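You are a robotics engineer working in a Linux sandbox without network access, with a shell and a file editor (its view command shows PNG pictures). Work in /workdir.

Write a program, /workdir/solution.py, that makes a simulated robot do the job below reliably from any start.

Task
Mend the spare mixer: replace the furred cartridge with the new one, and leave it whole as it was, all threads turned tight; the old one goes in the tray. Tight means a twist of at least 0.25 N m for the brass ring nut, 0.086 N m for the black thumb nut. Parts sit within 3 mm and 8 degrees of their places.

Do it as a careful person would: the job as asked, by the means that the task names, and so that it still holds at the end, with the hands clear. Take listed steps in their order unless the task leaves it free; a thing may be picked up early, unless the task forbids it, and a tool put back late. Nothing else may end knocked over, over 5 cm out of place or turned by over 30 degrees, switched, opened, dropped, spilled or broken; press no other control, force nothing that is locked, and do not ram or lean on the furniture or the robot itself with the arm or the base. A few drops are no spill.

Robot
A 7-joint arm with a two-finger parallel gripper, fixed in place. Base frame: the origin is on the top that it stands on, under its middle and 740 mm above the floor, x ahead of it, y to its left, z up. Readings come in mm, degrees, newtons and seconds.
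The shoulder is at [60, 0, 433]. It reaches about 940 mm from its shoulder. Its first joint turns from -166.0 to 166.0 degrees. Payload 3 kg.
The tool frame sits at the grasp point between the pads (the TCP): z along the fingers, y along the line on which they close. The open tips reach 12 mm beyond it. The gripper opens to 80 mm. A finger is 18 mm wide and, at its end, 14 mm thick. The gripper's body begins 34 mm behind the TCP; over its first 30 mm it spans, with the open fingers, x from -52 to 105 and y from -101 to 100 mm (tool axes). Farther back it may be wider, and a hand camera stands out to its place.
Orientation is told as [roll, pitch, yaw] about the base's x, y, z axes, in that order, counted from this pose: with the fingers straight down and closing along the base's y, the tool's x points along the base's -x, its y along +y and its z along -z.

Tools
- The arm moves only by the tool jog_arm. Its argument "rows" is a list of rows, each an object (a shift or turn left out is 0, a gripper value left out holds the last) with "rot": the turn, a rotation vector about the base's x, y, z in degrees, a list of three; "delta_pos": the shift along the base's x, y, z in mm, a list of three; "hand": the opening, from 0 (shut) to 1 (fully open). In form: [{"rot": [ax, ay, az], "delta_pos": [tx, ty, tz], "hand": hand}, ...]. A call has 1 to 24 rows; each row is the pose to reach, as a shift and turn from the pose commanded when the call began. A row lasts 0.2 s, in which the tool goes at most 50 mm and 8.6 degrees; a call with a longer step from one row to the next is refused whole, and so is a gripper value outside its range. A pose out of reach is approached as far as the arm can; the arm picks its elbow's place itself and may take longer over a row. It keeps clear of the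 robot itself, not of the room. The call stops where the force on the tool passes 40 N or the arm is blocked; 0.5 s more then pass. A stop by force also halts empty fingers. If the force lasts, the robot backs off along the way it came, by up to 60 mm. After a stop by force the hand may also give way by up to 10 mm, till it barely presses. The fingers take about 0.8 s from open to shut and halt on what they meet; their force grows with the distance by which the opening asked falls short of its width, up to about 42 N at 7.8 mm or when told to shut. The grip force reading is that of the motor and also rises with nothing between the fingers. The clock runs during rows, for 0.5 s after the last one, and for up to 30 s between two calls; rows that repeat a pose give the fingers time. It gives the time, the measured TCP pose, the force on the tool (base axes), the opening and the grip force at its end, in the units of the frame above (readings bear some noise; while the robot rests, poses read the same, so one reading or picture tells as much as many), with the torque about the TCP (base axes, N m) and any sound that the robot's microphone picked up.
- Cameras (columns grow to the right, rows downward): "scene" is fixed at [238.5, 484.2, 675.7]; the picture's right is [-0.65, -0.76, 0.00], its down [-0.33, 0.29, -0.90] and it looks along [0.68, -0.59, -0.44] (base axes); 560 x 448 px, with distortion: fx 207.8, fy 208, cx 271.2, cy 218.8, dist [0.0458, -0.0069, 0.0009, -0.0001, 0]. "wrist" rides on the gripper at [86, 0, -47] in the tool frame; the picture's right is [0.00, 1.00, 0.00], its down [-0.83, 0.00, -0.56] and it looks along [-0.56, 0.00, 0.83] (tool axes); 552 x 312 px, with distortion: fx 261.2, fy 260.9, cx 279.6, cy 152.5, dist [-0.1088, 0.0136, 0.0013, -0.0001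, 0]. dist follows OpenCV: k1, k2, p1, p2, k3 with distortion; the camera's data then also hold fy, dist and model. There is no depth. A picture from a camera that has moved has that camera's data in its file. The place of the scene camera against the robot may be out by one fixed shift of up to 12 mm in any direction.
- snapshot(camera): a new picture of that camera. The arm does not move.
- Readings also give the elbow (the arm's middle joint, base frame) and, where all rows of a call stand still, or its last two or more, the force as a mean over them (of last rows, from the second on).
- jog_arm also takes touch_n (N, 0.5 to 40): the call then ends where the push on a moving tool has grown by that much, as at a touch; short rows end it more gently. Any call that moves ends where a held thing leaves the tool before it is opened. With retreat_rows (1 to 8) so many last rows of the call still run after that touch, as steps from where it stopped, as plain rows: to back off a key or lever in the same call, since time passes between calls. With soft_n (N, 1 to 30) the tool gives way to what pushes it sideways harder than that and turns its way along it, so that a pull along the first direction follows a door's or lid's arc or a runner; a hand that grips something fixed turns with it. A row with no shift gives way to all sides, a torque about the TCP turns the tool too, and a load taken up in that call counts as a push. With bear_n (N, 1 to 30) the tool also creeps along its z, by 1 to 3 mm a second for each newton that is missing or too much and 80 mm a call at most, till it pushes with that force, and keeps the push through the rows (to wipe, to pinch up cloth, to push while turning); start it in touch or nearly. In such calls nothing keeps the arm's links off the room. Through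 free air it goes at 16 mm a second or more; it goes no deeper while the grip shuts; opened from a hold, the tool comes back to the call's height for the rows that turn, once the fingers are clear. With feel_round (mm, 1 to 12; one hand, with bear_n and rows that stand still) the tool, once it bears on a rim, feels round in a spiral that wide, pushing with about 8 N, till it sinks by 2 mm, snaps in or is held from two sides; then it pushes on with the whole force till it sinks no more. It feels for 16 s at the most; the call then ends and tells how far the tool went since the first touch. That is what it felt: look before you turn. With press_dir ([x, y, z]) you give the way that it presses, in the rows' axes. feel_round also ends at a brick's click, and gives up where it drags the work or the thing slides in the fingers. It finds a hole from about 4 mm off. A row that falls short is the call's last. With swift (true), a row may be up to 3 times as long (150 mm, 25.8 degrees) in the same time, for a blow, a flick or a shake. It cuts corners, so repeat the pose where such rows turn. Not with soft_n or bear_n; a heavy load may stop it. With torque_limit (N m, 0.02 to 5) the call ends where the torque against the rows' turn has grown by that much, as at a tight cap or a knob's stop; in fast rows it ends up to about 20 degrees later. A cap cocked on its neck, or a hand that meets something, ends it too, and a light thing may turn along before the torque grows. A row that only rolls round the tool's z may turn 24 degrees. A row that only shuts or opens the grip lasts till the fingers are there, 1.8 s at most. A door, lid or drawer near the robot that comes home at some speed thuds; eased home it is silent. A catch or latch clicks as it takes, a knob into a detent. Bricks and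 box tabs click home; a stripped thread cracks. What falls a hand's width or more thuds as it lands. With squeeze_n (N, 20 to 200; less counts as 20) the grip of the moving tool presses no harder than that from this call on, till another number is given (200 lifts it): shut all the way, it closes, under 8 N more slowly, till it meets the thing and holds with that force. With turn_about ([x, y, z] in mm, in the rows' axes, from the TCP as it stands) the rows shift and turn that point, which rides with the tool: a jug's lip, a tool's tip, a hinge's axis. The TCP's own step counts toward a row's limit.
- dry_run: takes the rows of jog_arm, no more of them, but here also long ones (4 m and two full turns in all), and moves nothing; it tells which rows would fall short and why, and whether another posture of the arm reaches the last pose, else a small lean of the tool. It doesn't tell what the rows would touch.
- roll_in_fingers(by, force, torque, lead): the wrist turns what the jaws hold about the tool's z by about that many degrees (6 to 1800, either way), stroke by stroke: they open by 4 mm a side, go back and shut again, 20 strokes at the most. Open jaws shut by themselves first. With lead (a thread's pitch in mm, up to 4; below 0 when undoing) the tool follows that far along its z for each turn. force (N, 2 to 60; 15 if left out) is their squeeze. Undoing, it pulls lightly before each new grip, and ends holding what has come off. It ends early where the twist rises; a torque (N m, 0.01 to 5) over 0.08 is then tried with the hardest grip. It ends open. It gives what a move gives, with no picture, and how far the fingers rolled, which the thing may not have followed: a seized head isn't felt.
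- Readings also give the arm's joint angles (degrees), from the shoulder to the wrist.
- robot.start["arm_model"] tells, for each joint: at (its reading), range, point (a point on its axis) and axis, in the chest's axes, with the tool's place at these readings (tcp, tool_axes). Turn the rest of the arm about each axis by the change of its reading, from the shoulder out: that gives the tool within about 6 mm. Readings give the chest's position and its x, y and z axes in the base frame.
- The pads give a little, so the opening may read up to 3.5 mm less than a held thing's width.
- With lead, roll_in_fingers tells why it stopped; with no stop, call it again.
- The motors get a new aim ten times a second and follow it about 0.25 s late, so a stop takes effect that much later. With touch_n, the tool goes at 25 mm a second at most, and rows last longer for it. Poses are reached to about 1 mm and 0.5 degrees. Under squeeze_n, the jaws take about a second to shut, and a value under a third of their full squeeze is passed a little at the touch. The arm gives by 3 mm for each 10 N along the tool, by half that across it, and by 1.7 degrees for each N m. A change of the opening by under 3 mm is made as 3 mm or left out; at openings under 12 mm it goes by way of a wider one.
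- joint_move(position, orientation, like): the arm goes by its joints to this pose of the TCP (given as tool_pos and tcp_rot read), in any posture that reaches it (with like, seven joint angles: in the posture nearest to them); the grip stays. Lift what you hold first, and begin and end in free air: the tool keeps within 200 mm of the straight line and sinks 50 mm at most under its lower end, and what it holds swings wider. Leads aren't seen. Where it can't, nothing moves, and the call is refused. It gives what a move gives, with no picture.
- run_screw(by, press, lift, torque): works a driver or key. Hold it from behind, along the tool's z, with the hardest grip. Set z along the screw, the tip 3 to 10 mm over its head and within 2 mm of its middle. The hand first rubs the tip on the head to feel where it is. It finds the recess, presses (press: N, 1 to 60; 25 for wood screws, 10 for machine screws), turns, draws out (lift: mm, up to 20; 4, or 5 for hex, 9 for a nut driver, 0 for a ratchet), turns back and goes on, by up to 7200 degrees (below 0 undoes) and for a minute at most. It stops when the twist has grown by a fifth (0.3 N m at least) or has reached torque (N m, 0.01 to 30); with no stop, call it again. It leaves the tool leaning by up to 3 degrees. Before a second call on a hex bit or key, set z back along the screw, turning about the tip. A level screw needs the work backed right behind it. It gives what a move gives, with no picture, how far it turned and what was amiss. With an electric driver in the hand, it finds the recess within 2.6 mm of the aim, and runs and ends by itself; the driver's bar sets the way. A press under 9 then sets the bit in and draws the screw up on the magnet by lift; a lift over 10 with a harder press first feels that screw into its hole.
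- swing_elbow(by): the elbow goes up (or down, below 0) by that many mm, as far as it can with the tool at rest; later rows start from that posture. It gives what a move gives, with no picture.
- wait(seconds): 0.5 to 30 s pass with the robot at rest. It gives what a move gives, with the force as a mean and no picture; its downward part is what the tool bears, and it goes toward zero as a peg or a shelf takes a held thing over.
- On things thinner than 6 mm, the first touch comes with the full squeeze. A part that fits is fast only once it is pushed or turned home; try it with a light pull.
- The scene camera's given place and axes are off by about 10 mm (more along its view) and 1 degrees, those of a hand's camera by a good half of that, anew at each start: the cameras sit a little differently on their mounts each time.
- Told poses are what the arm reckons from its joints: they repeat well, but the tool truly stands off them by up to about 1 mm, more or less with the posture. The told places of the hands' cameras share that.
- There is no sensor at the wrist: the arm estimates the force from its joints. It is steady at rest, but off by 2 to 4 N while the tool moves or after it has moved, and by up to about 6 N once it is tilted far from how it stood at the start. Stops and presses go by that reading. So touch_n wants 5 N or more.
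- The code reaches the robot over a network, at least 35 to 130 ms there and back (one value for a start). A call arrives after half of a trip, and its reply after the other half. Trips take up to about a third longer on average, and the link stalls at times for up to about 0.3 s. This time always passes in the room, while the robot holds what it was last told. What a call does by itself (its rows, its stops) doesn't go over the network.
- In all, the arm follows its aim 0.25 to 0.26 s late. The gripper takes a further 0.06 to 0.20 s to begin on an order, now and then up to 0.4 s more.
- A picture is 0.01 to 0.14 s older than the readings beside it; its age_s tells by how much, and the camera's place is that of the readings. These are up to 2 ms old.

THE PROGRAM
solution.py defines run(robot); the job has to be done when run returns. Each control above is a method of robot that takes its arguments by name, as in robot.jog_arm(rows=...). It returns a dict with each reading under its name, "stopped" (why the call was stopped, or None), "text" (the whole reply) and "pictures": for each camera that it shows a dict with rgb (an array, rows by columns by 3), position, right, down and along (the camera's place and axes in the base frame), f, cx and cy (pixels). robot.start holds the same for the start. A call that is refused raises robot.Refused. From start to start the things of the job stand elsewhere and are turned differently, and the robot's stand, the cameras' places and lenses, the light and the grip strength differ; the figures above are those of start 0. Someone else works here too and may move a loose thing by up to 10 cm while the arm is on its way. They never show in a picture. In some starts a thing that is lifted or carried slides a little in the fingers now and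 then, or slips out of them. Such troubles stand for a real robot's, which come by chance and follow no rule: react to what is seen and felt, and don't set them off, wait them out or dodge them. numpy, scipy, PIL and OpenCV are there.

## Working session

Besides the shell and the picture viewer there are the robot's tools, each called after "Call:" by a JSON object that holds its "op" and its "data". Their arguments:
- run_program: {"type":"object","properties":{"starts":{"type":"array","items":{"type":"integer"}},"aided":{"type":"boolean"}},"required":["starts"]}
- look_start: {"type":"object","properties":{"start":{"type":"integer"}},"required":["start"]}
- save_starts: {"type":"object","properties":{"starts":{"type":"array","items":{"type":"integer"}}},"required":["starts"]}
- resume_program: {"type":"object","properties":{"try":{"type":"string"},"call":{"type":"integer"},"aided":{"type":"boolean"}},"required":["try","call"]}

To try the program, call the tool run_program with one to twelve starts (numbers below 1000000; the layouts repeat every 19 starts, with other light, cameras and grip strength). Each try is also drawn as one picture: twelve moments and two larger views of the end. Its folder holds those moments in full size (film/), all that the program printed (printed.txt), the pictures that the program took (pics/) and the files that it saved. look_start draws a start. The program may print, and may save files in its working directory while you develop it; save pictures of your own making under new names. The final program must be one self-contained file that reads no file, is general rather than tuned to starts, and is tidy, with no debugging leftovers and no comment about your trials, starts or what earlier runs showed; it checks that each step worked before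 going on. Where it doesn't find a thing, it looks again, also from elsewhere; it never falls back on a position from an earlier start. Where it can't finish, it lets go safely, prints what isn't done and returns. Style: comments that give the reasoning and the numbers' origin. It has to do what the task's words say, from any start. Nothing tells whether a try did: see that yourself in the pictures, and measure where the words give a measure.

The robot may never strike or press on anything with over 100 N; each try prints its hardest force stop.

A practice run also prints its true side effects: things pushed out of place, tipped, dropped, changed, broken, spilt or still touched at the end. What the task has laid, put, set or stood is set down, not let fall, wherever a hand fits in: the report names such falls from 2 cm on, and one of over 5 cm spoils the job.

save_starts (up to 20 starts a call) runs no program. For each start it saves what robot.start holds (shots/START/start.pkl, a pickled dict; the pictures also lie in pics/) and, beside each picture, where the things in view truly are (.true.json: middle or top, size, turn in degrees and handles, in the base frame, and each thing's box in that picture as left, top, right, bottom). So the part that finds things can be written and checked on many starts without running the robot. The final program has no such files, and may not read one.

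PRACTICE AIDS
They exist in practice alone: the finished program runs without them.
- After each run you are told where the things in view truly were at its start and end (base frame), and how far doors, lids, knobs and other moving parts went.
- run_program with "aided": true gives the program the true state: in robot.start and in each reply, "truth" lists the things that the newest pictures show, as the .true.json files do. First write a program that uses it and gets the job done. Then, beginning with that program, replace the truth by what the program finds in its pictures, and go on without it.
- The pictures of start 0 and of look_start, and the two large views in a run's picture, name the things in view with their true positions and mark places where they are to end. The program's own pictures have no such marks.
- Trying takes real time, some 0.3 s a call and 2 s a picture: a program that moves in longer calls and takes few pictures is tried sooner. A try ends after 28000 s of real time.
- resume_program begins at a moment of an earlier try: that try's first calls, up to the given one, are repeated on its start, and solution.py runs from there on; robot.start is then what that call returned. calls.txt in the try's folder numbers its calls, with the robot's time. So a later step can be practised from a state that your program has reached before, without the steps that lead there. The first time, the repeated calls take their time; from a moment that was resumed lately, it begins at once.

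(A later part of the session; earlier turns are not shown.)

```bash
cd /workdir && cat src/d_find.py src/e_arm.py
```

```text
def fit_pose(views, solids, pose, reaches, shift=(5, 5, 1), swing=(1, 1, 6), others=(), axes=None):
    """The pose near this one that fits the pictures best, and how well (0 to 1).

    shift and swing tell how far it may be off along and about the axes (the base's if none).
    """
    axes = np.eye(3) if axes is None else axes

    def place(x):
        return Pose(pose.p + axes @ x[:3], turn(axes @ x[3:]) @ pose.R)

    x, score = fit_edges(views, solids, place, [*shift, *swing], reaches, others)
    return place(x), score


FLAT = (3, 3, 0.001), (0.001, 0.001, 4)     # shift and swing of a thing that stays on the ground


def level_grid(middle, half, cell, z):
    """Points on a level, as [row along y, column along x]."""
    steps = np.arange(-half, half + 1, cell)
    x, y = np.meshgrid(middle[0] + steps, middle[1] + steps)
    return np.stack([x, y, np.full(x.shape, float(z))], -1)


def find_board(views):
    """The board's middle and long way, roughly: the best blue oblong of its size. None if there's none."""
    cell = 8
    grid = level_grid(SHOULDER, 1000, cell, BOARD_TOP)
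    votes = np.zeros(grid.shape[:2], np.float32)
    for view in views:
        # What isn't blue may only be hidden, so it counts for less.
        votes += view.sees(grid) * np.where(view.shows(grid, view.paint("blue")), 1, -0.3)
    half = (BOARD.high - BOARD.low)[:2] / 2
    near = level_grid((0, 0), 44 * cell, cell, 0)
    best, found = 0.2, None
    for yaw in range(0, 180, 2):
        outside = np.max(np.abs(upright((0, 0, 0), yaw).into(near)[..., :2]) - half, -1)
        shape = np.select([outside < 0, outside < 40], [1, -0.5]) / np.sum(outside < 0)
        match = cv2.filter2D(votes, -1, shape.astype(np.float32), borderType=cv2.BORDER_CONSTANT)
        if match.max() > best:
            best, found = match.max(), upright(grid.reshape(-1, 3)[match.argmax()], yaw)
    return found


def board_grey(view, board):
    """View.grey for this camera and light, from the colour of the board."""
    pixels = view.project(board.out([(x, y, 0) for x in range(-250, 251, 10) for y in range(-80, 81, 10)]))
    colours = view.sample(pixels)[view.sample(pixels, view.paint("blue"))[:, 0] > 0.5]
    return (np.median(colours, 0) + 4) / np.exp([-0.25, 0, 0.27])


def calibrate(views, mixer, solids, reaches, hiding=()):
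    """Fit the mixer's pose and the camera's mount (which is left in the views) together.

    The camera sits up to 15 mm off its told place. As the hand turns, that error
    turns with it and the mixer's doesn't, so views from all round tell them apart.
    """
    mount = views[0].mount

    def place(x):
        return upright(mixer.p + [x[0], x[1], 0], mixer.yaw + x[2])

    def remount(x):
        return Pose(mount.p + x[3:6], turn(x[6:]) @ mount.R)

    x, score = fit_edges(views, solids, place, (10, 10, 2, 7, 7, 7, 0.7, 0.7, 0.7), reaches,
                         [(hiding, mixer)], remount)
    for view in views:
        view.mount = remount(x)
    return place(x), score


def find_mixer(views, board):
    """The mixer's pose and the fit's score, from views all round and the board's rough place.

    The board's long, lone edges come first, since they are found from far off. They
    leave open at which end the spout is; the mixer's own edges tell that.
    """
    middle = Pose((BOARD.low + BOARD.high) / 2 * X + BOARD_TOP * Z)
    mixer, _ = calibrate(views, board @ middle.inverse(), [BOARD], (24, 16, 10, 6, 3), WHOLE)
    ends = [mixer @ middle @ upright((0, 0, 0), yaw) @ middle.inverse() for yaw in (0, 180)]
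    scores = [fit_pose(views, WHOLE[1:], end, (4, 3, 2), (3, 3, 3), (0.1, 0.1, 0.1))[1] for end in ends]
    return calibrate(views, ends[np.argmax(scores)], [BOARD] + WHOLE, (6, 4, 3, 2, 2))


def attitudes(part):
    """The ways in which a part can lie (upright, on its side, upside down), each turned every way."""
    def all_round(attitude):
        return [turn(Z * yaw) @ attitude for yaw in range(0, 360, 10)]

    if part in (TRAY, MIXER):
        return [all_round(np.eye(3))]
    if part is LEVER:
        return [all_round(turn(X * roll) @ turn(Y * dip)) for roll, dip in ((0, 0), (0, 20), (180, 5), (90, 0), (-90, 0))]
    ways = [[np.eye(3)], all_round(turn(Y * -90)), [turn(X * 180)]]
    return ways[:2] if LUG in part.solids else ways


def painted(view, part, pose):
    """The share of the part's bulk that has its colour in the picture."""
    pixels = view.project(pose.out(part.bulk))
    inside = np.zeros(view.rgb.shape[:2], np.uint8)
    cv2.fillConvexPoly(inside, cv2.convexHull(pixels.round().astype(np.int32)), 1)
    return float(view.paint(part.colour)[inside > 0].sum() / max(inside.sum(), 1))


def likeness(view, part, pose, score):
    """How sure it is that the part is there. Mirroring sides and bores leave a third in its colour."""
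    return score * min(1, painted(view, part, pose) / 0.3)


def search(view, part, level, others):
    """Look all over a picture for a part. level(point) is the height of what lies under a point.

    Patches of the part's colour are tried with each way in which it can lie. Gives a
    list of (likeness, pose), the best first.
    """
    far = np.linalg.norm(view.on_level([view.middle], BOARD_TOP)[0] - view.camera.p)
    size = part.radius * view.focal[0] / far
    paint = view.paint(part.colour)
    blobs = cv2.GaussianBlur(paint, (0, 0), 0.6 * size) - 0.7 * cv2.GaussianBlur(paint, (0, 0), 1.8 * size)
    rows, columns = np.nonzero((blobs == ndimage.maximum_filter(blobs, int(2 * size))) & (blobs > 0.08))
    if not len(rows):
        return []
    patches = np.c_[columns, rows][np.argsort(-blobs[rows, columns])]
    spots = view.on_level(patches, BOARD_TOP + part.middle[2])
    patches = patches[view.sees(spots, others) & np.isfinite([level(spot) for spot in spots])][:6]

    smooth = cv2.GaussianBlur(view.rgb, (0, 0), max(0.8, size / 20))
    slope = np.stack(np.gradient(smooth, axis=(1, 0)), -1)
    steps = np.unique(np.linspace(-size, size, 19).round())
    shifts = np.stack(np.meshgrid(steps, steps), -1).reshape(-1, 1, 2)
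    reaches = (max(2, round(size / 6)), 2, 2)

    def laid(attitude, pixel):
        rise = part.resting(attitude, np.zeros(3)).out(part.middle)[2]
        under = np.nan_to_num(level(view.on_level([pixel], BOARD_TOP / 2 + rise)[0]))
        return part.resting(attitude, at_height(view.on_level([pixel], under + rise)[0], under))

    def slid(attitude, patch):
        """The best few of the outline's shifts round the patch: edges should run along it, not across."""
        _, pixels, normals = view.outline(part.shape, laid(attitude, patch), pixels_apart=max(3, size / 4))
        if len(pixels) < 8:
            return []
        column, row = np.clip((pixels + shifts).round().astype(int), 0, view.size - 1).T
        across, along = (np.linalg.norm(np.einsum("psck,pk->psc", slope[row, column], way), axis=-1)
                         for way in (normals, normals[:, ::-1] * (1, -1)))
        merit = np.mean(np.maximum(across - along, 0) / (across + 4), 0)
        peaks = merit == ndimage.maximum_filter(merit.reshape(len(steps), -1), 3).ravel()
        return [(merit[i], attitude, patch + shifts[i, 0]) for i in np.flatnonzero(peaks)]

    found = []
    for patch in patches:
        for way in attitudes(part):
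            guesses = [guess for attitude in way for guess in slid(attitude, patch)]
            fits = [fit_pose([view], part.shape, laid(attitude, pixel), reaches, (5, 5, 3), others=others)
                    for _, attitude, pixel in sorted(guesses, key=first, reverse=True)[:4]]
            found += sorted(((likeness(view, part, *fit), fit[0]) for fit in fits), key=first)[-1:]
    return sorted(found, key=first, reverse=True)


def best_attitude(views, part, pose, others):
    """With the part's middle known, try all the ways in which it can lie there. In doubt it is upright."""
    middle = pose.out(part.middle)
    guesses = [pose] + [Pose(middle - attitude @ part.middle, attitude) for way in attitudes(part) for attitude in way]
    fits = sorted((fit_pose(views, part.shape, guess, (4, 2), (2, 2, 2), (3, 3, 6), others) for guess in guesses),
                  key=second)
    return max((fit_pose(views, part.shape, guess, (4, 3, 2, 2), (3, 3, 3), (5, 5, 6), others) for guess, _ in fits[-8:]),
               key=lambda fit: fit[1] + 0.03 * (fit[0].tilt < 9))[0]


def turn_to_hole(views, pose):
    """The thumb nut's pose with the dark hole in its foot, or None if no picture shows one of its ends."""
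    ends, votes = [pose, pose @ Pose(2 * THUMB_NUT.middle, turn(X * 180))], [0, 0]
    circle = np.array([towards(angle) for angle in range(0, 360, 30)])
    for view, (i, end) in itertools.product(views, enumerate(ends)):
        eye = end.into(view.camera.p)
        facing = -eye[2] / np.linalg.norm(eye)
        if facing > 0.3 and view.sees(end.out(6 * circle)).all():
            hole, face = (view.sample(view.project(end.out(radius * circle))).mean() for radius in (1, 5.5))
            votes[i] += facing * np.clip(0.95 - hole / face, -0.05, 0.1)
            trace("hole", i, facing, 1 - hole / face)
    return ends[np.argmax(votes)] if any(votes) else None


def turn_to_lug(views, pose):
    """A cartridge's pose with x through its red lug, or None if no picture shows that."""
    spins = np.arange(0, 360, 3)
    spots = pose.out([19.5 * towards(spin) + z * Z for spin in spins for z in (24, 27, 30)])
    red = sum(view.sample(view.project(spots), view.paint("red"))[:, 0] * view.sees(spots, [(CARTRIDGE, pose)])
              for view in views).reshape(len(spins), -1).mean(1)
    red = ndimage.gaussian_filter1d(red, 2, mode="wrap") - ndimage.uniform_filter1d(red, 20, mode="wrap")
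    return pose @ upright((0, 0, 0), spins[red.argmax()]) if red.max() > 0.25 else None


# -------------------------------------------------------------------- moving
# A pose of the hand is kept as an aim: [x, y, z, lean about x, lean about y, yaw]. The
# yaw isn't wrapped, since it tells how far the wrist is wound.

DOWN = np.diag([-1.0, 1, -1])       # the tool's axes with no lean and no yaw
WIDE = 80.0                         # the full opening


def aim_at(point, yaw, lean=(0, 0)):
    return np.array([*point, *lean[:2], yaw], float)


def raised(aim, by):
    return aim + aim_at(Z * by, 0)


def backed(aim, by):
    """An aim so far behind this one, along the fingers."""
    return aim - aim_at(pose_of(aim).R[:, 2] * by, 0)


def pose_of(aim):
    return Pose(aim[:3], turn([aim[3], aim[4], 0]) @ turn(Z * aim[5]) @ DOWN)


def easy_yaw(point):
    """The hand's yaw over this point with the last joint in mid range (-209 to 119)."""
    return heading(point - SHOULDER) + 45


def easiest(yaw, point):
    """This yaw, give or take whole turns, with the wrist wound least."""
    return easy_yaw(point) + wrap(yaw - easy_yaw(point))


def aim_of(pose, near_yaw):
    hinge = np.cross(-Z, pose.R[:, 2])
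    lean = hinge * (180 - pose.tilt) / max(np.linalg.norm(hinge), 1e-9)
    yaw = heading((turn(-lean) @ pose.R @ DOWN)[:, 0])
    return aim_at(pose.p, near_yaw + wrap(yaw - near_yaw), lean)


def stops(start, aim, step):
    """Aims on the straight way to this one: step mm apart at most, and within what a row may turn."""
    way = aim - start
    only_rolls = np.abs(way[:5]).max() < 1e-6 and np.abs(aim[3:5]).max() < 1e-6
    rows = int(max(np.linalg.norm(way[:3]) / step, np.linalg.norm(way[3:]) / (22 if only_rolls else 7.5))) + 1
    return list(np.linspace(start, aim, rows + 1)[1:])


class Joints:
    """The arm's kinematics, from the model that the robot tells."""

    def __init__(self, start):
        model = start["arm_model"]
        chest = Pose(start["chest position"], np.transpose(start["chest axes"]))
        self.at, self.range = np.array(model["at"]), np.array(model["range"])
        self.points, self.axes = chest.out(model["point"]), np.array(model["axis"]) @ chest.R.T
        self.tool = chest @ Pose(model["tcp"], np.transpose(model["tool_axes"]))

    def posture(self, aim):
        """Joint angles and the wrist's place for an aim, with the elbow straight up; None out of reach."""
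        goal, bearing = pose_of(aim), heading(aim[:3] - SHOULDER)
        angles = np.array([bearing, 15, 0, 130, 0, 55, bearing - aim[5]])
        moving = [0, 1, 3, 4, 5, 6]
        for _ in range(25):
            link, points, axes = Pose(), [], []
            for point, axis, change in zip(self.points, self.axes, angles - self.at):
                points.append(link.out(point))
                axes.append(link.R @ axis)
                link = link @ Pose(point, turn(axis * change)) @ Pose(-point)
            tool = link @ self.tool
            miss = np.r_[goal.p - tool.p, turn_vector(goal.R @ tool.R.T)]
            if np.abs(miss).max() < 0.2:
                inside = (angles > self.range[:, 0] + 8) & (angles < self.range[:, 1] - 8)
                # The arm is stretched with its elbow at 27 degrees.
                return (angles, points[5]) if inside.all() and angles[3] > 42 else None
            slopes = np.c_[np.radians(np.cross(axes, tool.p - points)), axes].T
            step = np.linalg.lstsq(slopes[:, moving], miss, rcond=1e-4)[0]
            angles[moving] += step * min(1, 20 / np.abs(step).max())
        return None


class Arm:
    """The robot's controls in terms of aims. It keeps the aim last given, since rows count from that."""

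    def __init__(self, robot):
        self.robot = robot
        self.joints = Joints(robot.start)
        self.reply = robot.start
        self.aim = self.at
        self.holding, self.width = None, 0.0    # the part in the fingers, and the opening on it
        self.heard = ""
        self.barred = []                    # aims that the arm has fallen short of
        self.mount = self.grey = None       # of the hand camera, once they are known

    @property
    def pose(self):
        attitude = Rotation.from_euler("xyz", self.reply["tcp_rot"], degrees=True).as_matrix()
        return Pose(self.reply["tool_pos"], attitude @ DOWN)

    @property
    def at(self):
        """The measured pose, as an aim."""
        return aim_of(self.pose, heading(self.pose.p - SHOULDER) - self.reply["joint angles"][6])

    @property
    def opening(self):
        return self.reply["opening"]

    @property
    def upward_force(self):
        return self.reply["contact_force"][2]

    def look(self):
        picture = self.robot.snapshot(camera="wrist")["pictures"]["wrist"]
        return View(picture, self.pose, self.mount, self.opening, self.grey)

    def note(self, reply):
        """Keep a reply, and watch the fingers: slack or shut ones have lost what they held."""
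        self.reply = reply
        self.heard += str(reply.get("heard", ""))
        part = self.holding
        if part and (reply["grip_force"] < 8 or self.opening < 2 or "left the tool" in reply["text"]):
            self.holding, self.aim = None, self.at
            raise Setback(f"the {part.name} has slipped out of the fingers")
        if part and abs(self.opening - self.width) > 4:
            self.width, self.aim = self.opening, self.at
            raise Setback(f"the {part.name} has shifted in the fingers")

    def follow(self, aims, opening=None, **options):
        """Go through these aims, a row each. Tells whether the hand got to the end unstopped."""
        hand = {} if opening is None else {"hand": float(np.clip(opening / WIDE, 0, 1))}
        for done in range(0, len(aims), 24):
            start, batch = pose_of(self.aim), aims[done:done + 24]
            rows = [{"delta_pos": (goal.p - start.p).tolist(),
                     "rot": turn_vector(goal.R @ start.R.T).tolist(), **hand} for goal in map(pose_of, batch)]
            self.note(self.robot.jog_arm(rows=rows, **options))
            short = "out of reach" in self.reply["text"]
            self.aim = self.at if short or self.reply["stopped"] else np.array(batch[-1])
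            if short:
                self.barred.append(aims[-1])
            if short or self.reply["stopped"]:
                return False
        return True

    def go(self, aim, step=40.0, rest=0, **options):
        """Go straight to an aim by so many mm a row, and stay there for rest rows."""
        return self.follow(stops(self.aim, aim, step) + rest * [aim], **options)

    def settle(self, aim):
        """In free air, bring the reading onto the aim: friction leaves the arm up to 1 mm off."""
        for _ in range(3):
            miss = np.abs(aim - self.at)
            if miss[:2].max() < 0.25 and miss[2:].max() < 0.5:
                break
            self.aim = self.at
            self.go(aim, rest=1)
        self.aim = np.array(aim)

    def straighten(self):
        """In free air, put the elbow back up. It creeps aside as the arm works, which uses up the wrist's range."""
        posture = self.joints.posture(self.aim)
        if abs(self.reply["joint angles"][2]) > 15 and posture:
            goal = pose_of(self.aim)
            orientation = Rotation.from_matrix(goal.R @ DOWN).as_euler("xyz", degrees=True)
            with contextlib.suppress(self.robot.Refused):
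                self.note(self.robot.joint_move(position=goal.p.tolist(), orientation=orientation.tolist(),
                                                like=posture[0].tolist()))

    def shut(self, part):
        """Shut the fingers on a part; tells whether they read its width."""
        self.go(self.aim, rest=1, opening=0)
        self.width = self.opening
        self.holding = part if abs(self.width - part.width) < 4.5 else None
        return bool(self.holding)

    def open(self, opening):
        self.holding = None
        self.go(self.aim, opening=opening)
```

```bash
cd /workdir && cat src/f_bench.py; cat src/g_hand.py | head -230
```

```text
# ----------------------------------------------------------------- the bench

# Measured in pictures of the hand: its flat body, the box and the camera at its sides, the flange, the wrist.
HAND = [Block((-22, -103, -105), (22, 103, -34)), Block((-53, -25, -95), (-22, 25, -44)),
        Block((22, -28, -100), (110, 28, -36)), Block((-46, -103, -145), (46, 103, -100)),
        Block((-60, -60, -290), (60, 60, -145))]
HAND_CORNERS = np.vstack([block.corners for block in HAND])
# The robot's own foot plate, which juts out over the table, and its first link.
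STAND = [Block((-190, -110, 0), (160, 232, 100)), Round((100, 95), (500, 95), pose=Pose(SHOULDER * X))]


class Bench:
    """What stands where, and how much room that leaves the hand."""

    CELL, HALF = 10, 600        # of the map of the table

    def __init__(self, mixer, views):
        self.board = mixer      # the mixer's frame as it was found; the mixer itself stands loose
        self.where = {MIXER: mixer}
        self.where.update({part: self.seat(part) for part in (OLD, RING_NUT, COLLAR, LEVER, THUMB_NUT)})
        self.cells = mixer.out(level_grid((0, 0), self.HALF, self.CELL, 0))
        self.table = self.map_table(views)
        self.to_edge = self.CELL * ndimage.distance_transform_edt(self.table)
        self.fixed = np.vstack([hull_points(STAND), self.map_cover()])

    def map_table(self, views):
        """The cells that show wood or board. The closing bridges glare and what stands on them."""
        top = np.any([view.shows(self.cells, view.paint("wood") + view.paint("blue")) for view in views], axis=0)
        pieces = ndimage.label(ndimage.binary_opening(top, iterations=2))[0]
        top = pieces == np.argmax(np.bincount(pieces.ravel())[1:]) + 1
        return ndimage.binary_fill_holes(ndimage.binary_closing(top, np.ones((3, 15))))

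    def map_cover(self):
        """Points over what hides the table top, like the leaflet: 265 high and less steep than 2 in 1."""
        outline = np.zeros(self.table.shape, np.uint8)
        cv2.fillConvexPoly(outline, cv2.convexHull(np.argwhere(self.table)[:, ::-1].astype(np.int32)), 1)
        depth = ndimage.distance_transform_edt(~self.table)
        covered = ndimage.binary_opening((outline > 0) & ~self.table, iterations=2) & (depth < 20)
        return self.cells[covered] + np.outer(np.minimum(2 * self.CELL * depth[covered], 270), Z)

    @property
    def mixer(self):
        return self.where[MIXER]

    def seat(self, part):
        return self.mixer @ Pose(Z * part.seat)

    def note(self, part, pose):
        """Keep a thing's pose. The parts on the mixer go along with it."""
        if part is MIXER:
            shift = pose @ self.mixer.inverse()
            self.where.update({rider: shift @ self.where[rider] for rider in filter(self.on_mixer, self.where)})
        self.where[part] = pose

    def on_mixer(self, part):
        """Whether a part is in its seat or somewhere along the stud above it."""
        pose = self.where[part]
        return apart(pose.p, self.mixer.p) < 15 and OLD.seat - 5 < pose.p[2] < entry(part) + 2

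    def in_tray(self, part):
        return self.level(self.where[part].out(part.middle)) == self.where[TRAY].p[2] + TRAY_FLOOR

    def inland(self, points):
        """How far these points are from the edge of the free table top."""
        cells = np.round((self.board.into(points)[:, :2] + self.HALF) / self.CELL).astype(int)
        column, row = np.clip(cells, 0, len(self.table) - 1).T
        return self.to_edge[row, column]

    def levels(self, points, but=None):
        """The height of what lies under these points; nan beyond the table."""
        levels = np.where(self.inland(points) > 0, 0.0, np.nan)
        tops = [(BOARD, self.board, BOARD_TOP)]
        tops += [(part.solids[0], self.where[part], top) for part, top in ((MIXER, BODY[0].high[2]), (TRAY, TRAY_FLOOR))
                 if part in self.where and part is not but]
        for block, pose, top in tops:
            local = pose.into(points)
            levels[np.all(((local > block.low) & (local < block.high))[:, :2], 1)] = pose.p[2] + top
        return levels

    def level(self, point, but=None):
        return self.levels(np.array([point]), but)[0]

    def under_fingers(self, aim, opening):
        """The least gap between the fingertips and the ground."""
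        tips = pose_of(aim).out([(x, side * (opening / 2 + y), 12) for x in (-9, 9) for y in (0, 17) for side in (-1, 1)])
        return np.min(tips[:, 2] - np.nan_to_num(self.levels(tips)))

    def things(self, but=None):
        """The (solids, pose) that may hide something in a picture."""
        return [(part.solids, pose) for part, pose in self.where.items() if part is not but]

    def obstacles(self, but=None):
        return np.vstack([self.fixed] + [pose.out(part.points) for part, pose in self.where.items()
                                         if part is not but])

    def room(self, aim, obstacles, opening, load=()):
        """The least gap between the obstacles and the hand with its fingers and the blocks of its load."""
        tool = pose_of(aim)
        near = tool.into(obstacles[np.sum((obstacles - tool.out(-100 * Z)) ** 2, 1) < 230 ** 2])
        corners = tool.out(HAND_CORNERS)
        return min(np.min(corners[:, 2] - np.nan_to_num(self.levels(corners))),
                   *(block.distance(near) for block in (*HAND, *finger_solids(opening), *load)))


# ------------------------------------------------------------------ handling

GAP = 20.0          # kept to anything else on the way; a part may slide 10 mm down in the fingers
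PLAY = 16.0         # by which the fingers open wider than a part
CLEAR = 215.0       # a height of the TCP at which the empty hand passes over the mixer
SURE = 0.42         # of a likeness: a thing in view gives 0.55 or more, a wrong fit about 0.3


class Handler:
    """Finds loose things, takes them up and puts them down."""

    def __init__(self, robot):
        self.robot = robot
        self.arm = Arm(robot)
        self.bench = None
        self.camera = None      # a view of the hand camera, for working out what others would show
        self.held = None        # the held part's pose in the tool frame
        self.missed = None      # the thing that wasn't where it should be

    # ---- looking

    def look_down(self, point, yaw, height=450):
        """A picture from high over a point. Leaning by 34 degrees points the camera straight down."""
        arm, outward = self.arm, towards(heading(point - SHOULDER))
        point = SHOULDER + np.clip(apart(point, SHOULDER), 350, 650) * outward
        aim = aim_at(at_height(point, height) + 45 * towards(yaw), easiest(yaw, point), 34 * towards(yaw + 90))
        arm.go(raised(arm.aim, max(0, min(330, height) - arm.aim[2])))
        arm.go(aim, rest=1, opening=WIDE)
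        return arm.look()

    def look_round(self, points, turns):
        """Pictures from these points with the wrist at these angles from its middle."""
        views = []
        for point, angle in zip(points, turns):
            self.arm.go(aim_at(point, easy_yaw(point) + angle), rest=1)
            self.arm.straighten()
            views.append(self.arm.look())
        return views

    def survey(self):
        """Find the mixer, the true place of the hand camera, the table's extent and what stands on it."""
        arm, pictures = self.arm, self.robot.start["pictures"]
        wide = [View(pictures["scene"]), View(pictures["wrist"], arm.pose, opening=arm.opening)]
        for bearing in heading(arm.pose.p - SHOULDER) + np.array([0, -40, 40, 0]):
            board = find_board(wide)
            if board:
                across = min((board.yaw - 90, board.yaw + 90), key=lambda yaw: abs(wrap(yaw - easy_yaw(board.p))))
                views = [self.look_down(board.p, across)]
                wide += views
                board = find_board(views)
            if board:
                arm.grey = views[0].grey = board_grey(views[0], board)
                views += self.look_round(board.out([(x, 0, 300) for x in (-70, 0, 70)]), (120, 0, -120))
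                mixer, score = find_mixer(views, board)
                if score > 0.55:
                    views += self.look_round([mixer.out(Z * CLEAR)] * 3, (-120, 0, 120))
                    mixer, _ = calibrate(views, mixer, [BOARD] + WHOLE, (5, 3, 2, 2))
                    arm.mount, self.camera, self.bench = views[0].mount, views[0], Bench(mixer, views)
                    trace("survey", mixer.p, mixer.yaw, score, arm.mount.p)
                    for part in (TRAY, NEW):
                        self.bench.note(part, (self.sight(part, views[0]) or [self.locate(part)])[0])
                    return
            wide.append(self.look_down(SHOULDER + 480 * towards(bearing), bearing + 90))
        raise Trouble("the mixer is nowhere to be seen")

    def sight(self, part, view):
        """The part's likeliest poses in one picture, if there are any."""
        found = search(view, part, lambda point: self.bench.level(point, part), self.bench.things(part))
        trace("sight", part.name, [(f[0], f[1].p, f[1].tilt) for f in found[:3]])
        return [pose for like, pose in found[:3] if like > SURE]

    def look_at(self, part, point, sides):
        """A near picture of a point of a part, from a side that isn't yet in sides; None if there is no such."""
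        bench, view = self.bench, copy.copy(self.camera)
        obstacles, others = bench.obstacles(), bench.things(part)
        around = np.array([towards(angle) for angle in range(0, 360, 45)])
        options = []
        for angle, height, back, aside in itertools.product(range(-135, 136, 45), (110, 150, 200, 260),
                                                            (10, 60, 120, 200, -40), (0, -70, 70, -140, 140)):
            yaw = easy_yaw(point) + angle
            aim = aim_at(upright(point, yaw).out([-back, aside, height]), yaw)
            ray = pose_of(aim).out(view.mount.p) - point
            if all(abs(wrap(heading(ray) - side)) > 55 for side in sides):
                options.append((height + abs(back - 10) + abs(aside) + abs(yaw - self.arm.aim[5]) / 10, aim))
        for _, aim in sorted(options, key=first):
            view.tool = pose_of(aim)
            if (view.sees(point + part.span * around).all() and view.sees(point + part.radius * around, others).all()
                    and bench.room(aim, obstacles, WIDE) > GAP and self.reaches(aim)):
                sides.append(heading(view.camera.p - point))
                self.travel(aim, WIDE)
                return self.arm.look()
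        return None

    def examine(self, part, point):
        """The pose of a part near this point on which near pictures from two sides agree, or None."""
        views, guesses, sides = [], [], []
        others = self.bench.things(part)
        while len(sides) < 2 + 2 * bool(views):
            view = self.look_at(part, point, sides)
            if not view:
                return None
            found = [guess for guess in self.sight(part, view) if apart(guess.p, point) < 200]
            if not found and not views:
                continue
            views, guesses = views + [view], guesses + found
            pose, _ = max((fit_pose(views, part.shape, guess, (10, 7, 5, 3, 2, 2), (5, 5, 5), (3, 3, 6), others)
                           for guess in guesses), key=lambda fit: sum(likeness(view, part, *fit) for view in views))
            if len(views) > 1:
                pose = best_attitude(views, part, pose, others)
            if part is THUMB_NUT:
                pose = turn_to_hole(views, pose)
            point, pose = pose.out(part.middle), self.grounded(part, pose, views)
            likes = [likeness(view, part, *fit_pose([view], part.shape, pose, (2, 2), others=others)) for view in views]
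            trace("examine", part.name, likes, pose.p, pose.tilt, pose.yaw)
            if LUG in part.solids and pose.tilt < 45:
                pose = turn_to_lug(views, pose)
            if pose and sum(like > SURE for like in likes) >= 2:
                return pose
        return None

    def grounded(self, part, pose, views):
        """The nearest pose that rests squarely on the ground, unless the pictures speak against it."""
        others, middle, hinge = self.bench.things(part), pose.out(part.middle), np.cross(pose.R[:, 2], Z)
        square = turn(hinge * ((pose.tilt + 45) % 90 - 45) / max(np.linalg.norm(hinge), 1e-9)) @ pose.R
        rest = part.resting(square, at_height(middle, np.nan_to_num(self.bench.level(middle, part))))
        rest, score = fit_pose(views, part.shape, rest, (4, 2, 2), *FLAT, others)
        _, free = fit_pose(views, part.shape, pose, (2,), *FLAT, others)
        return rest if score > max(0.5, free - 0.25) or score > free else pose

    def locate(self, part):
        """Find a thing: first near its last known place, then from over the whole bench."""
        bench = self.bench
        last = bench.where[part].out(part.middle) if part in bench.where else bench.board.p
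        # The hand can't go low while it isn't known where the mixer is.
        pose = None if part is MIXER else self.examine(part, at_height(last, 25))
        corners = bench.board.out([(-110, -110, 0), (190, -110, 0), (190, 110, 0), (-110, 110, 0)])
        for spot, height in ((last, 300), *((corner, 320) for corner in corners), (bench.board.p, 450)):
            if pose:
                break
            with contextlib.suppress(Setback):
                guesses = self.sight(part, self.look_down(spot, easy_yaw(spot), height))
                while guesses and not pose:
                    bench.note(part, guesses[0])
                    pose = self.examine(part, guesses[0].out(part.middle))
                    guesses = [guess for guess in guesses if apart(guess.p, guesses[0].p) > 50]
        if not pose:
            raise Trouble(f"the {part.name} is nowhere to be seen")
        bench.note(part, pose)
        return pose

    def confirm(self, part):
        """Check in a picture from here that a thing is where it should be. Gives its exact pose."""
        arm, bench, view = self.arm, self.bench, self.arm.look()
        others = bench.things(part) + ([(arm.holding.solids, arm.pose @ self.held)] if arm.holding else [])
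        pose = bench.where[part]
        if np.abs(arm.aim[3:5]).max() < 5 and pose.tilt < 5:
            pose, score = fit_pose([view], part.shape, pose, (6, 4, 2, 2), *FLAT, others)
        else:   # a flat view or an unsure height leave it open how far off the thing is
            pose, score = fit_pose([view], part.shape, pose, (6, 4, 2, 2), (3, 3, 0.1), (1, 1, 1), others, view.camera.R)
            pose = Pose(at_height(pose.p, bench.where[part].p[2]), bench.where[part].R)
        trace("confirm", part.name, score, painted(view, part, pose), pose.p - bench.where[part].p, wrap(pose.yaw - bench.where[part].yaw))
        if score < SURE:
            self.missed = part
            raise Setback(f"the {part.name} isn't where it was")
        return pose

    def check_hold(self):
        """See how the part sits in the fingers. Tells whether it has at most slid straight down.

        From this close the picture is about 1 mm off, and more along its line of sight, so
        small changes and those that don't make for a clearly better fit are not believed.
        """
        part, view = self.arm.holding, self.arm.look()
        pose, axes = view.tool @ self.held, view.tool.R
        if view.sees(pose.out(part.bulk)).mean() < 0.3:     # held crosswise, it is behind the fingers
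            return True
        slid, score = max((fit_pose([view], part.shape, Pose(-Z * slide) @ pose, (6, 4, 2, 2), (0.02, 0.02, 2),
                                    (0.02, 0.02, 0.5)) for slide in range(-9, 28, 3)), key=second)
        swings = range(-12, 13, 12) if score > 0.6 else range(-84, 85, 12)
        free, best = max((fit_pose([view], part.shape, view.tool @ Pose(Z * slide, turn(Y * swing)) @ self.held,
                                   (8, 5, 3, 2), (3, 0.3, 3), (0.5, 5, 0.5), axes=axes)
                          for slide in (0, 5, 10) for swing in swings), key=second)
        shift = free.out(part.middle) - pose.out(part.middle)
        askew = best > score + 0.12 and (np.hypot(*shift[:2]) > 2.5 or (pose.inverse() @ free).tilt > 5)
        trace("hold", part.name, score, slid.p[2] - pose.p[2], "free", best, axes.T @ shift, (pose.inverse() @ free).tilt, askew)
        if max(score, best) < SURE:
            return False
        if askew or abs(slid.p[2] - pose.p[2]) > 1.8:
            self.held = view.tool.inverse() @ (free if askew else slid)
        return not askew

    # ---- getting about

    def load(self):
        """Boxes round the held part's solids, in the tool frame."""
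        part = self.arm.holding
        corners = [solid.edges(1e3 * X, 5)[0] for solid in part.solids] if part else []
        return [Block(points.min(0), points.max(0), pose=self.held) for points in corners]

    def reaches(self, aim):
        """Whether the arm gets there with its wrist, which is about 70 mm round, well clear."""
        if any(apart(aim, bar) < 40 and abs(aim[5] - bar[5]) < 45 for bar in self.arm.barred):
            return False
        wrists = [(self.arm.joints.posture(stop) or (None, np.zeros(3)))[1] for stop in (aim, backed(aim, 55))]
        return all(wrist[2] > 130 and np.linalg.norm(self.bench.obstacles() - wrist, axis=1).min() > 90
                   for wrist in wrists)

    def route(self, aim, opening):
        """Aims from over the hand to over this one. A load is kept as low as it can be, so that it can't fall far."""
        arm, load = self.arm, self.load()
        obstacles = self.bench.obstacles(arm.holding)
        corners = [arm.aim, aim]
        if abs(aim[5] - arm.aim[5]) > 45:       # turning far while it leans would wind the wrist to its stops
            corners[1:1] = [aim_at(corner[:3], corner[5]) for corner in corners]
        way = [arm.aim]
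        for a, b in zip(corners, corners[1:]):
            steps = max(apart(a, b) / (20 if load else 35), np.linalg.norm((a - b)[3:]) / 7.4)
            way += list(np.linspace(a, b, int(np.ceil(steps)) + 1)[1:])
        way = np.array(way)
        for stop in way:
            hang = max([12] + [-np.min(block.corners @ pose_of(stop).R[2]) for block in load])
            floor = max((min if load else max)(arm.aim[2], aim[2]), BOARD_TOP + GAP + hang)
            stop[2] = max(floor, 400)
            while stop[2] > floor and (room := self.bench.room(stop, obstacles, opening, load)) > GAP:
                stop[2] = max(floor, stop[2] - np.clip(room - GAP, 5, 50))
        way[:, 2] = np.minimum(np.maximum.accumulate(way[:, 2]), np.maximum.accumulate(way[::-1, 2])[::-1])
        return list(way)
```

```bash
cd /workdir && cat src/g_hand.py | tail -n +231
```

```text
    def travel(self, aim, opening=None):
        arm = self.arm
        way = [arm.aim] + self.route(aim, max(arm.opening, opening or 0))
        if arm.follow([stop for a, b in zip(way, way[1:]) for stop in stops(a, b, 36)], opening):
            arm.straighten()
            if abs(arm.aim[2] - aim[2]) < 0.1 or arm.go(aim):
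                return
        raise Setback("the hand was stopped on its way")

    # ---- taking up and putting down

    def yaw_to_fit(self, held):
        """The hand's yaw over the mixer that turns a part held like this the mixer's way."""
        mixer = self.bench.mixer
        return easiest(mixer.yaw - (Pose(R=DOWN) @ held).yaw, mixer.p)

    def ready(self, part, aim):
        """Whether a part that is taken at this aim can go onto the mixer without a new grip."""
        pose = self.bench.where[part]
        wound = self.yaw_to_fit(pose_of(aim).inverse() @ pose) - easy_yaw(self.bench.mixer.p)
        return pose.tilt < 3 and not aim[3:5].any() and abs(wound) < 150 and aim[2] < pose.p[2] + part.grip + 2

    def grasp(self, part):
        """The best aim for taking a part as it lies. The hand may swing about the line on which it closes."""
        bench, pose = self.bench, self.bench.where[part]
        obstacles, own = bench.obstacles(part), pose.out(part.points)
        lying = 20 < pose.tilt < 160
        yaws = heading(pose.R[:, 2]) + np.array([0, 180]) if lying else pose.yaw + np.array(part.ways)
        point = pose.out(Z * part.grip if pose.tilt < 45 or LUG in part.solids else part.middle)
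        # However it swings, the tips go no deeper than with a straight hand, and not to the ground.
        floor = own[:, 2].min() + max(1.5, (part.grip - 12) * (pose.tilt < 45))
        fingers = [Block(*np.sort([(-9, side * (part.width / 2 + 3), -30), (9, side * (part.width / 2 + 20), 12)], axis=0))
                   for side in (-1, 1)]
        options = []
        for yaw, swing in itertools.product(yaws, range(-40, 51, 5 if len(yaws) < 5 else 10)):
            aim = aim_at(point, easiest(yaw, point), swing * towards(yaw + 90))
            aim = raised(aim, max(0, floor - pose_of(aim).out([(-9, 0, 12), (9, 0, 12)])[:, 2].min()))
            ledge = max(0, 1 - bench.under_fingers(aim, part.width + PLAY))     # like the board's edge
            aim = raised(aim, ledge)
            tool, room = pose_of(aim), bench.room(aim, obstacles, part.width + PLAY)
            if room > 2 and ledge < 11 and all(block.distance(tool.into(own)) > 0 for block in (*fingers, HAND[0])):
                tilt, _ = self.righting(part, tool.inverse() @ pose)
                wound = abs(aim[5] - easy_yaw(point) + 20)
                options.append((2 * tilt + 0.3 * abs(swing) + 0.02 * wound - 25 * self.ready(part, aim)
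                                + 5 * ledge - 2 * min(room, 12), aim))
        for _, aim in sorted(options, key=first):
            way = ((backed(aim, 25), part.width + PLAY), (backed(aim, 55), WIDE), (raised(backed(aim, 55), 40), WIDE))
            if all(bench.room(stop, obstacles, opening) > 2 for stop, opening in way) and self.reaches(aim):
                return aim
        raise Trouble(f"the hand can't get at the {part.name}")

    @staticmethod
    def righting(part, held):
        """The least tilt with which a part held like this can be put down, and the hand's swing for it."""
        points, options = held.out(part.points), []
        for swing in range(-72, 73, 2):
            attitude = turn(Y * swing) @ DOWN
            if np.min(HAND_CORNERS @ attitude[2]) > np.min(points @ attitude[2]) + 8:
                options.append((Pose(R=attitude @ held.R).tilt, swing))
        return min(options)

    def close_on(self, part, aim):
        """Go the last bit to an aim, stopping at any touch, and shut the fingers on the part."""
        arm = self.arm
        arm.settle(arm.aim)
        if not arm.go(aim, step=4, touch_n=8) and np.linalg.norm((arm.at - aim)[:3]) > 2:
            raise Setback(f"the fingers met something over the {part.name}")
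        if not arm.shut(part):
            raise Setback(f"the fingers missed the {part.name}")
        trace("grip", part.name, arm.opening, arm.at - aim)
        self.held = arm.pose.inverse() @ self.bench.where[part]
        self.held.p[1] -= self.held.out(part.middle)[1]     # the fingers centre it

    def pick(self, part):
        """Take up a loose part, keeping it in view on the way down."""
        arm, bench, aim = self.arm, self.bench, self.grasp(part)
        trace("pick", part.name, aim)
        self.travel(backed(aim, 55), WIDE)
        for distance, opening in ((40, WIDE), (30, part.width + PLAY)):
            shift = self.confirm(part) @ bench.where[part].inverse()
            bench.note(part, shift @ bench.where[part])
            aim = aim_of(shift @ pose_of(aim), aim[5])
            arm.go(backed(aim, distance), opening=opening)
        self.close_on(part, aim)
        if not arm.go(backed(arm.aim, 40), step=10):
            raise Setback(f"the {part.name} is caught on something")

    def free_spots(self):
        """(cost, spot) for parking a part: near the mixer, yet with room all round for the hand and for rolling."""
        bench, found = self.bench, []
        spots = bench.board.out([(x, y, 0) for x in range(-235, 320, 15) for y in range(-180, 241, 15)])
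        for spot, level, inland in zip(spots, bench.levels(spots), bench.inland(spots)):
            way, reach = apart(spot, bench.mixer.p), apart(spot, SHOULDER)
            cramped = np.maximum(0, [130 - inland, 160 - STAND[0].distance([spot]), 170 - way, reach - 650]).sum()
            if level in (0, BOARD_TOP) and 310 < reach < 720:
                found.append((way / 10 + cramped / 3, at_height(spot, level)))
        return found

    def set_down_aim(self, spots, margin, tips):
        """The aim that stands the held part on the best of these (cost, spot) that leaves room.

        The ground has to be even for margin round its foot. tips are angles by which the
        hand may lean outward to reach farther.
        """
        bench, part = self.bench, self.arm.holding
        obstacles, load = bench.obstacles(part), self.load()
        _, swing = self.righting(part, self.held)
        # A lever that lands on its tip will lie down backward from there.
        margin, lead = (45, 55) if self.nose_down(aim_at((0, 0, 0), 0, swing * Y)) else (margin, 0)
        rim = (part.radius + margin) * np.array([towards(angle) for angle in range(0, 360, 30)])
        spots = [(cost, spot) for cost, spot in spots if np.all(bench.levels(spot + rim) == spot[2])]
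        yaws = [(abs(angle) / 10, self.yaw_to_fit(self.held) + angle) for angle in range(-180, 180, 30)]
        options = [(cost + turned + abs(wrap(yaw - easy_yaw(spot) + 20)) / 30 + 2 * tip, spot, yaw, tip)
                   for cost, spot in spots for turned, yaw in yaws for tip in tips]
        best, aim = np.inf, None
        for cost, spot, yaw, tip in sorted(options, key=first):
            if cost > best:
                break
            lean = swing * towards(yaw + 90) - tip * towards(heading(spot - SHOULDER) + 90)
            attitude = pose_of(aim_at(spot, yaw, lean)).R @ self.held.R
            rest = part.resting(attitude, spot + lead * at_height(attitude[:, 2], 0))
            option = aim_of(rest @ self.held.inverse(), easy_yaw(spot))
            near = pose_of(option).into(obstacles[np.abs(obstacles - spot).max(1) < 150])
            room = min(bench.room(option, obstacles, part.width + PLAY),
                       *(block.distance(near) * 8 / margin for block in load))
            cost += 2 * max(0, GAP - room)
            if cost < best and room > 6 and bench.under_fingers(option, WIDE) > -2 and self.reaches(option) and all(
                    bench.room(raised(option, by), obstacles, part.width, load) > 6 for by in range(30, 160, 25)):
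                best, aim = cost, option
        if aim is None:
            raise Trouble(f"there is no room to put the {part.name} down")
        trace("put", part.name, aim, best)
        return aim

    def nose_down(self, aim):
        """Whether the hand holds the lever, and so that at this aim it would land on its tip."""
        return self.arm.holding is LEVER and (pose_of(aim) @ self.held).R[2, 0] < -0.3

    def lay_flat(self):
        """Roll the lever down over its tip, on which it has landed. It turns in the fingers as they straighten."""
        arm, start = self.arm, self.arm.aim
        pose = arm.pose @ self.held
        tip = min(pose.out(LEVER.points), key=lambda point: point[2])
        hinge = np.cross(pose.R[:, 2], Z)
        hinge *= pose.tilt / np.linalg.norm(hinge)
        arc = [aim_at(tip + turn(hinge * share) @ (start[:3] - tip) - Z, start[5], start[3:5] * max(0, 1 - 2 * share))
               for share in np.linspace(0, 1, 30)]
        arm.follow([stop for stop in arc if stop[2] > tip[2] + 24])
        arm.go(aim_at(at_height(arm.aim, tip[2] + 13), start[5]), step=2)
        self.held = arm.pose.inverse() @ LEVER.resting(turn(hinge) @ pose.R, at_height(arm.aim, tip[2]))

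    def put_down(self, spots, margin=8, tips=(0,), into=None):
        """Stand the held part on one of these spots, going by touch for the last bit, and let go."""
        arm, bench, part = self.arm, self.bench, self.arm.holding
        for _ in range(2):
            aim = self.set_down_aim(spots, margin, tips)
            self.travel(raised(aim, 45))
            if self.check_hold():
                break
        if into and apart(self.confirm(into).p, bench.where[into].p) > 2 * margin:
            self.missed = into
            raise Setback(f"the {into.name} has been moved")
        arm.go(raised(aim, -2), step=2, touch_n=6)
        if self.nose_down(aim):
            self.lay_flat()
        pose = arm.pose @ self.held
        middle = pose.out(part.middle)
        attitude = turn(Z * pose.yaw) if pose.tilt < 20 else pose.R
        bench.note(part, part.resting(attitude, at_height(middle, bench.level(middle))))
        trace("down", part.name, arm.at - aim, arm.upward_force, bench.where[part].p)
        self.let_go(part)
        arm.open(WIDE)

    def let_go(self, part):
        """Open the fingers and draw them off the part."""
        arm, self.held = self.arm, None
        arm.open(max(arm.opening, part.width + PLAY))
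        arm.go(backed(arm.aim, 50), step=15)
```

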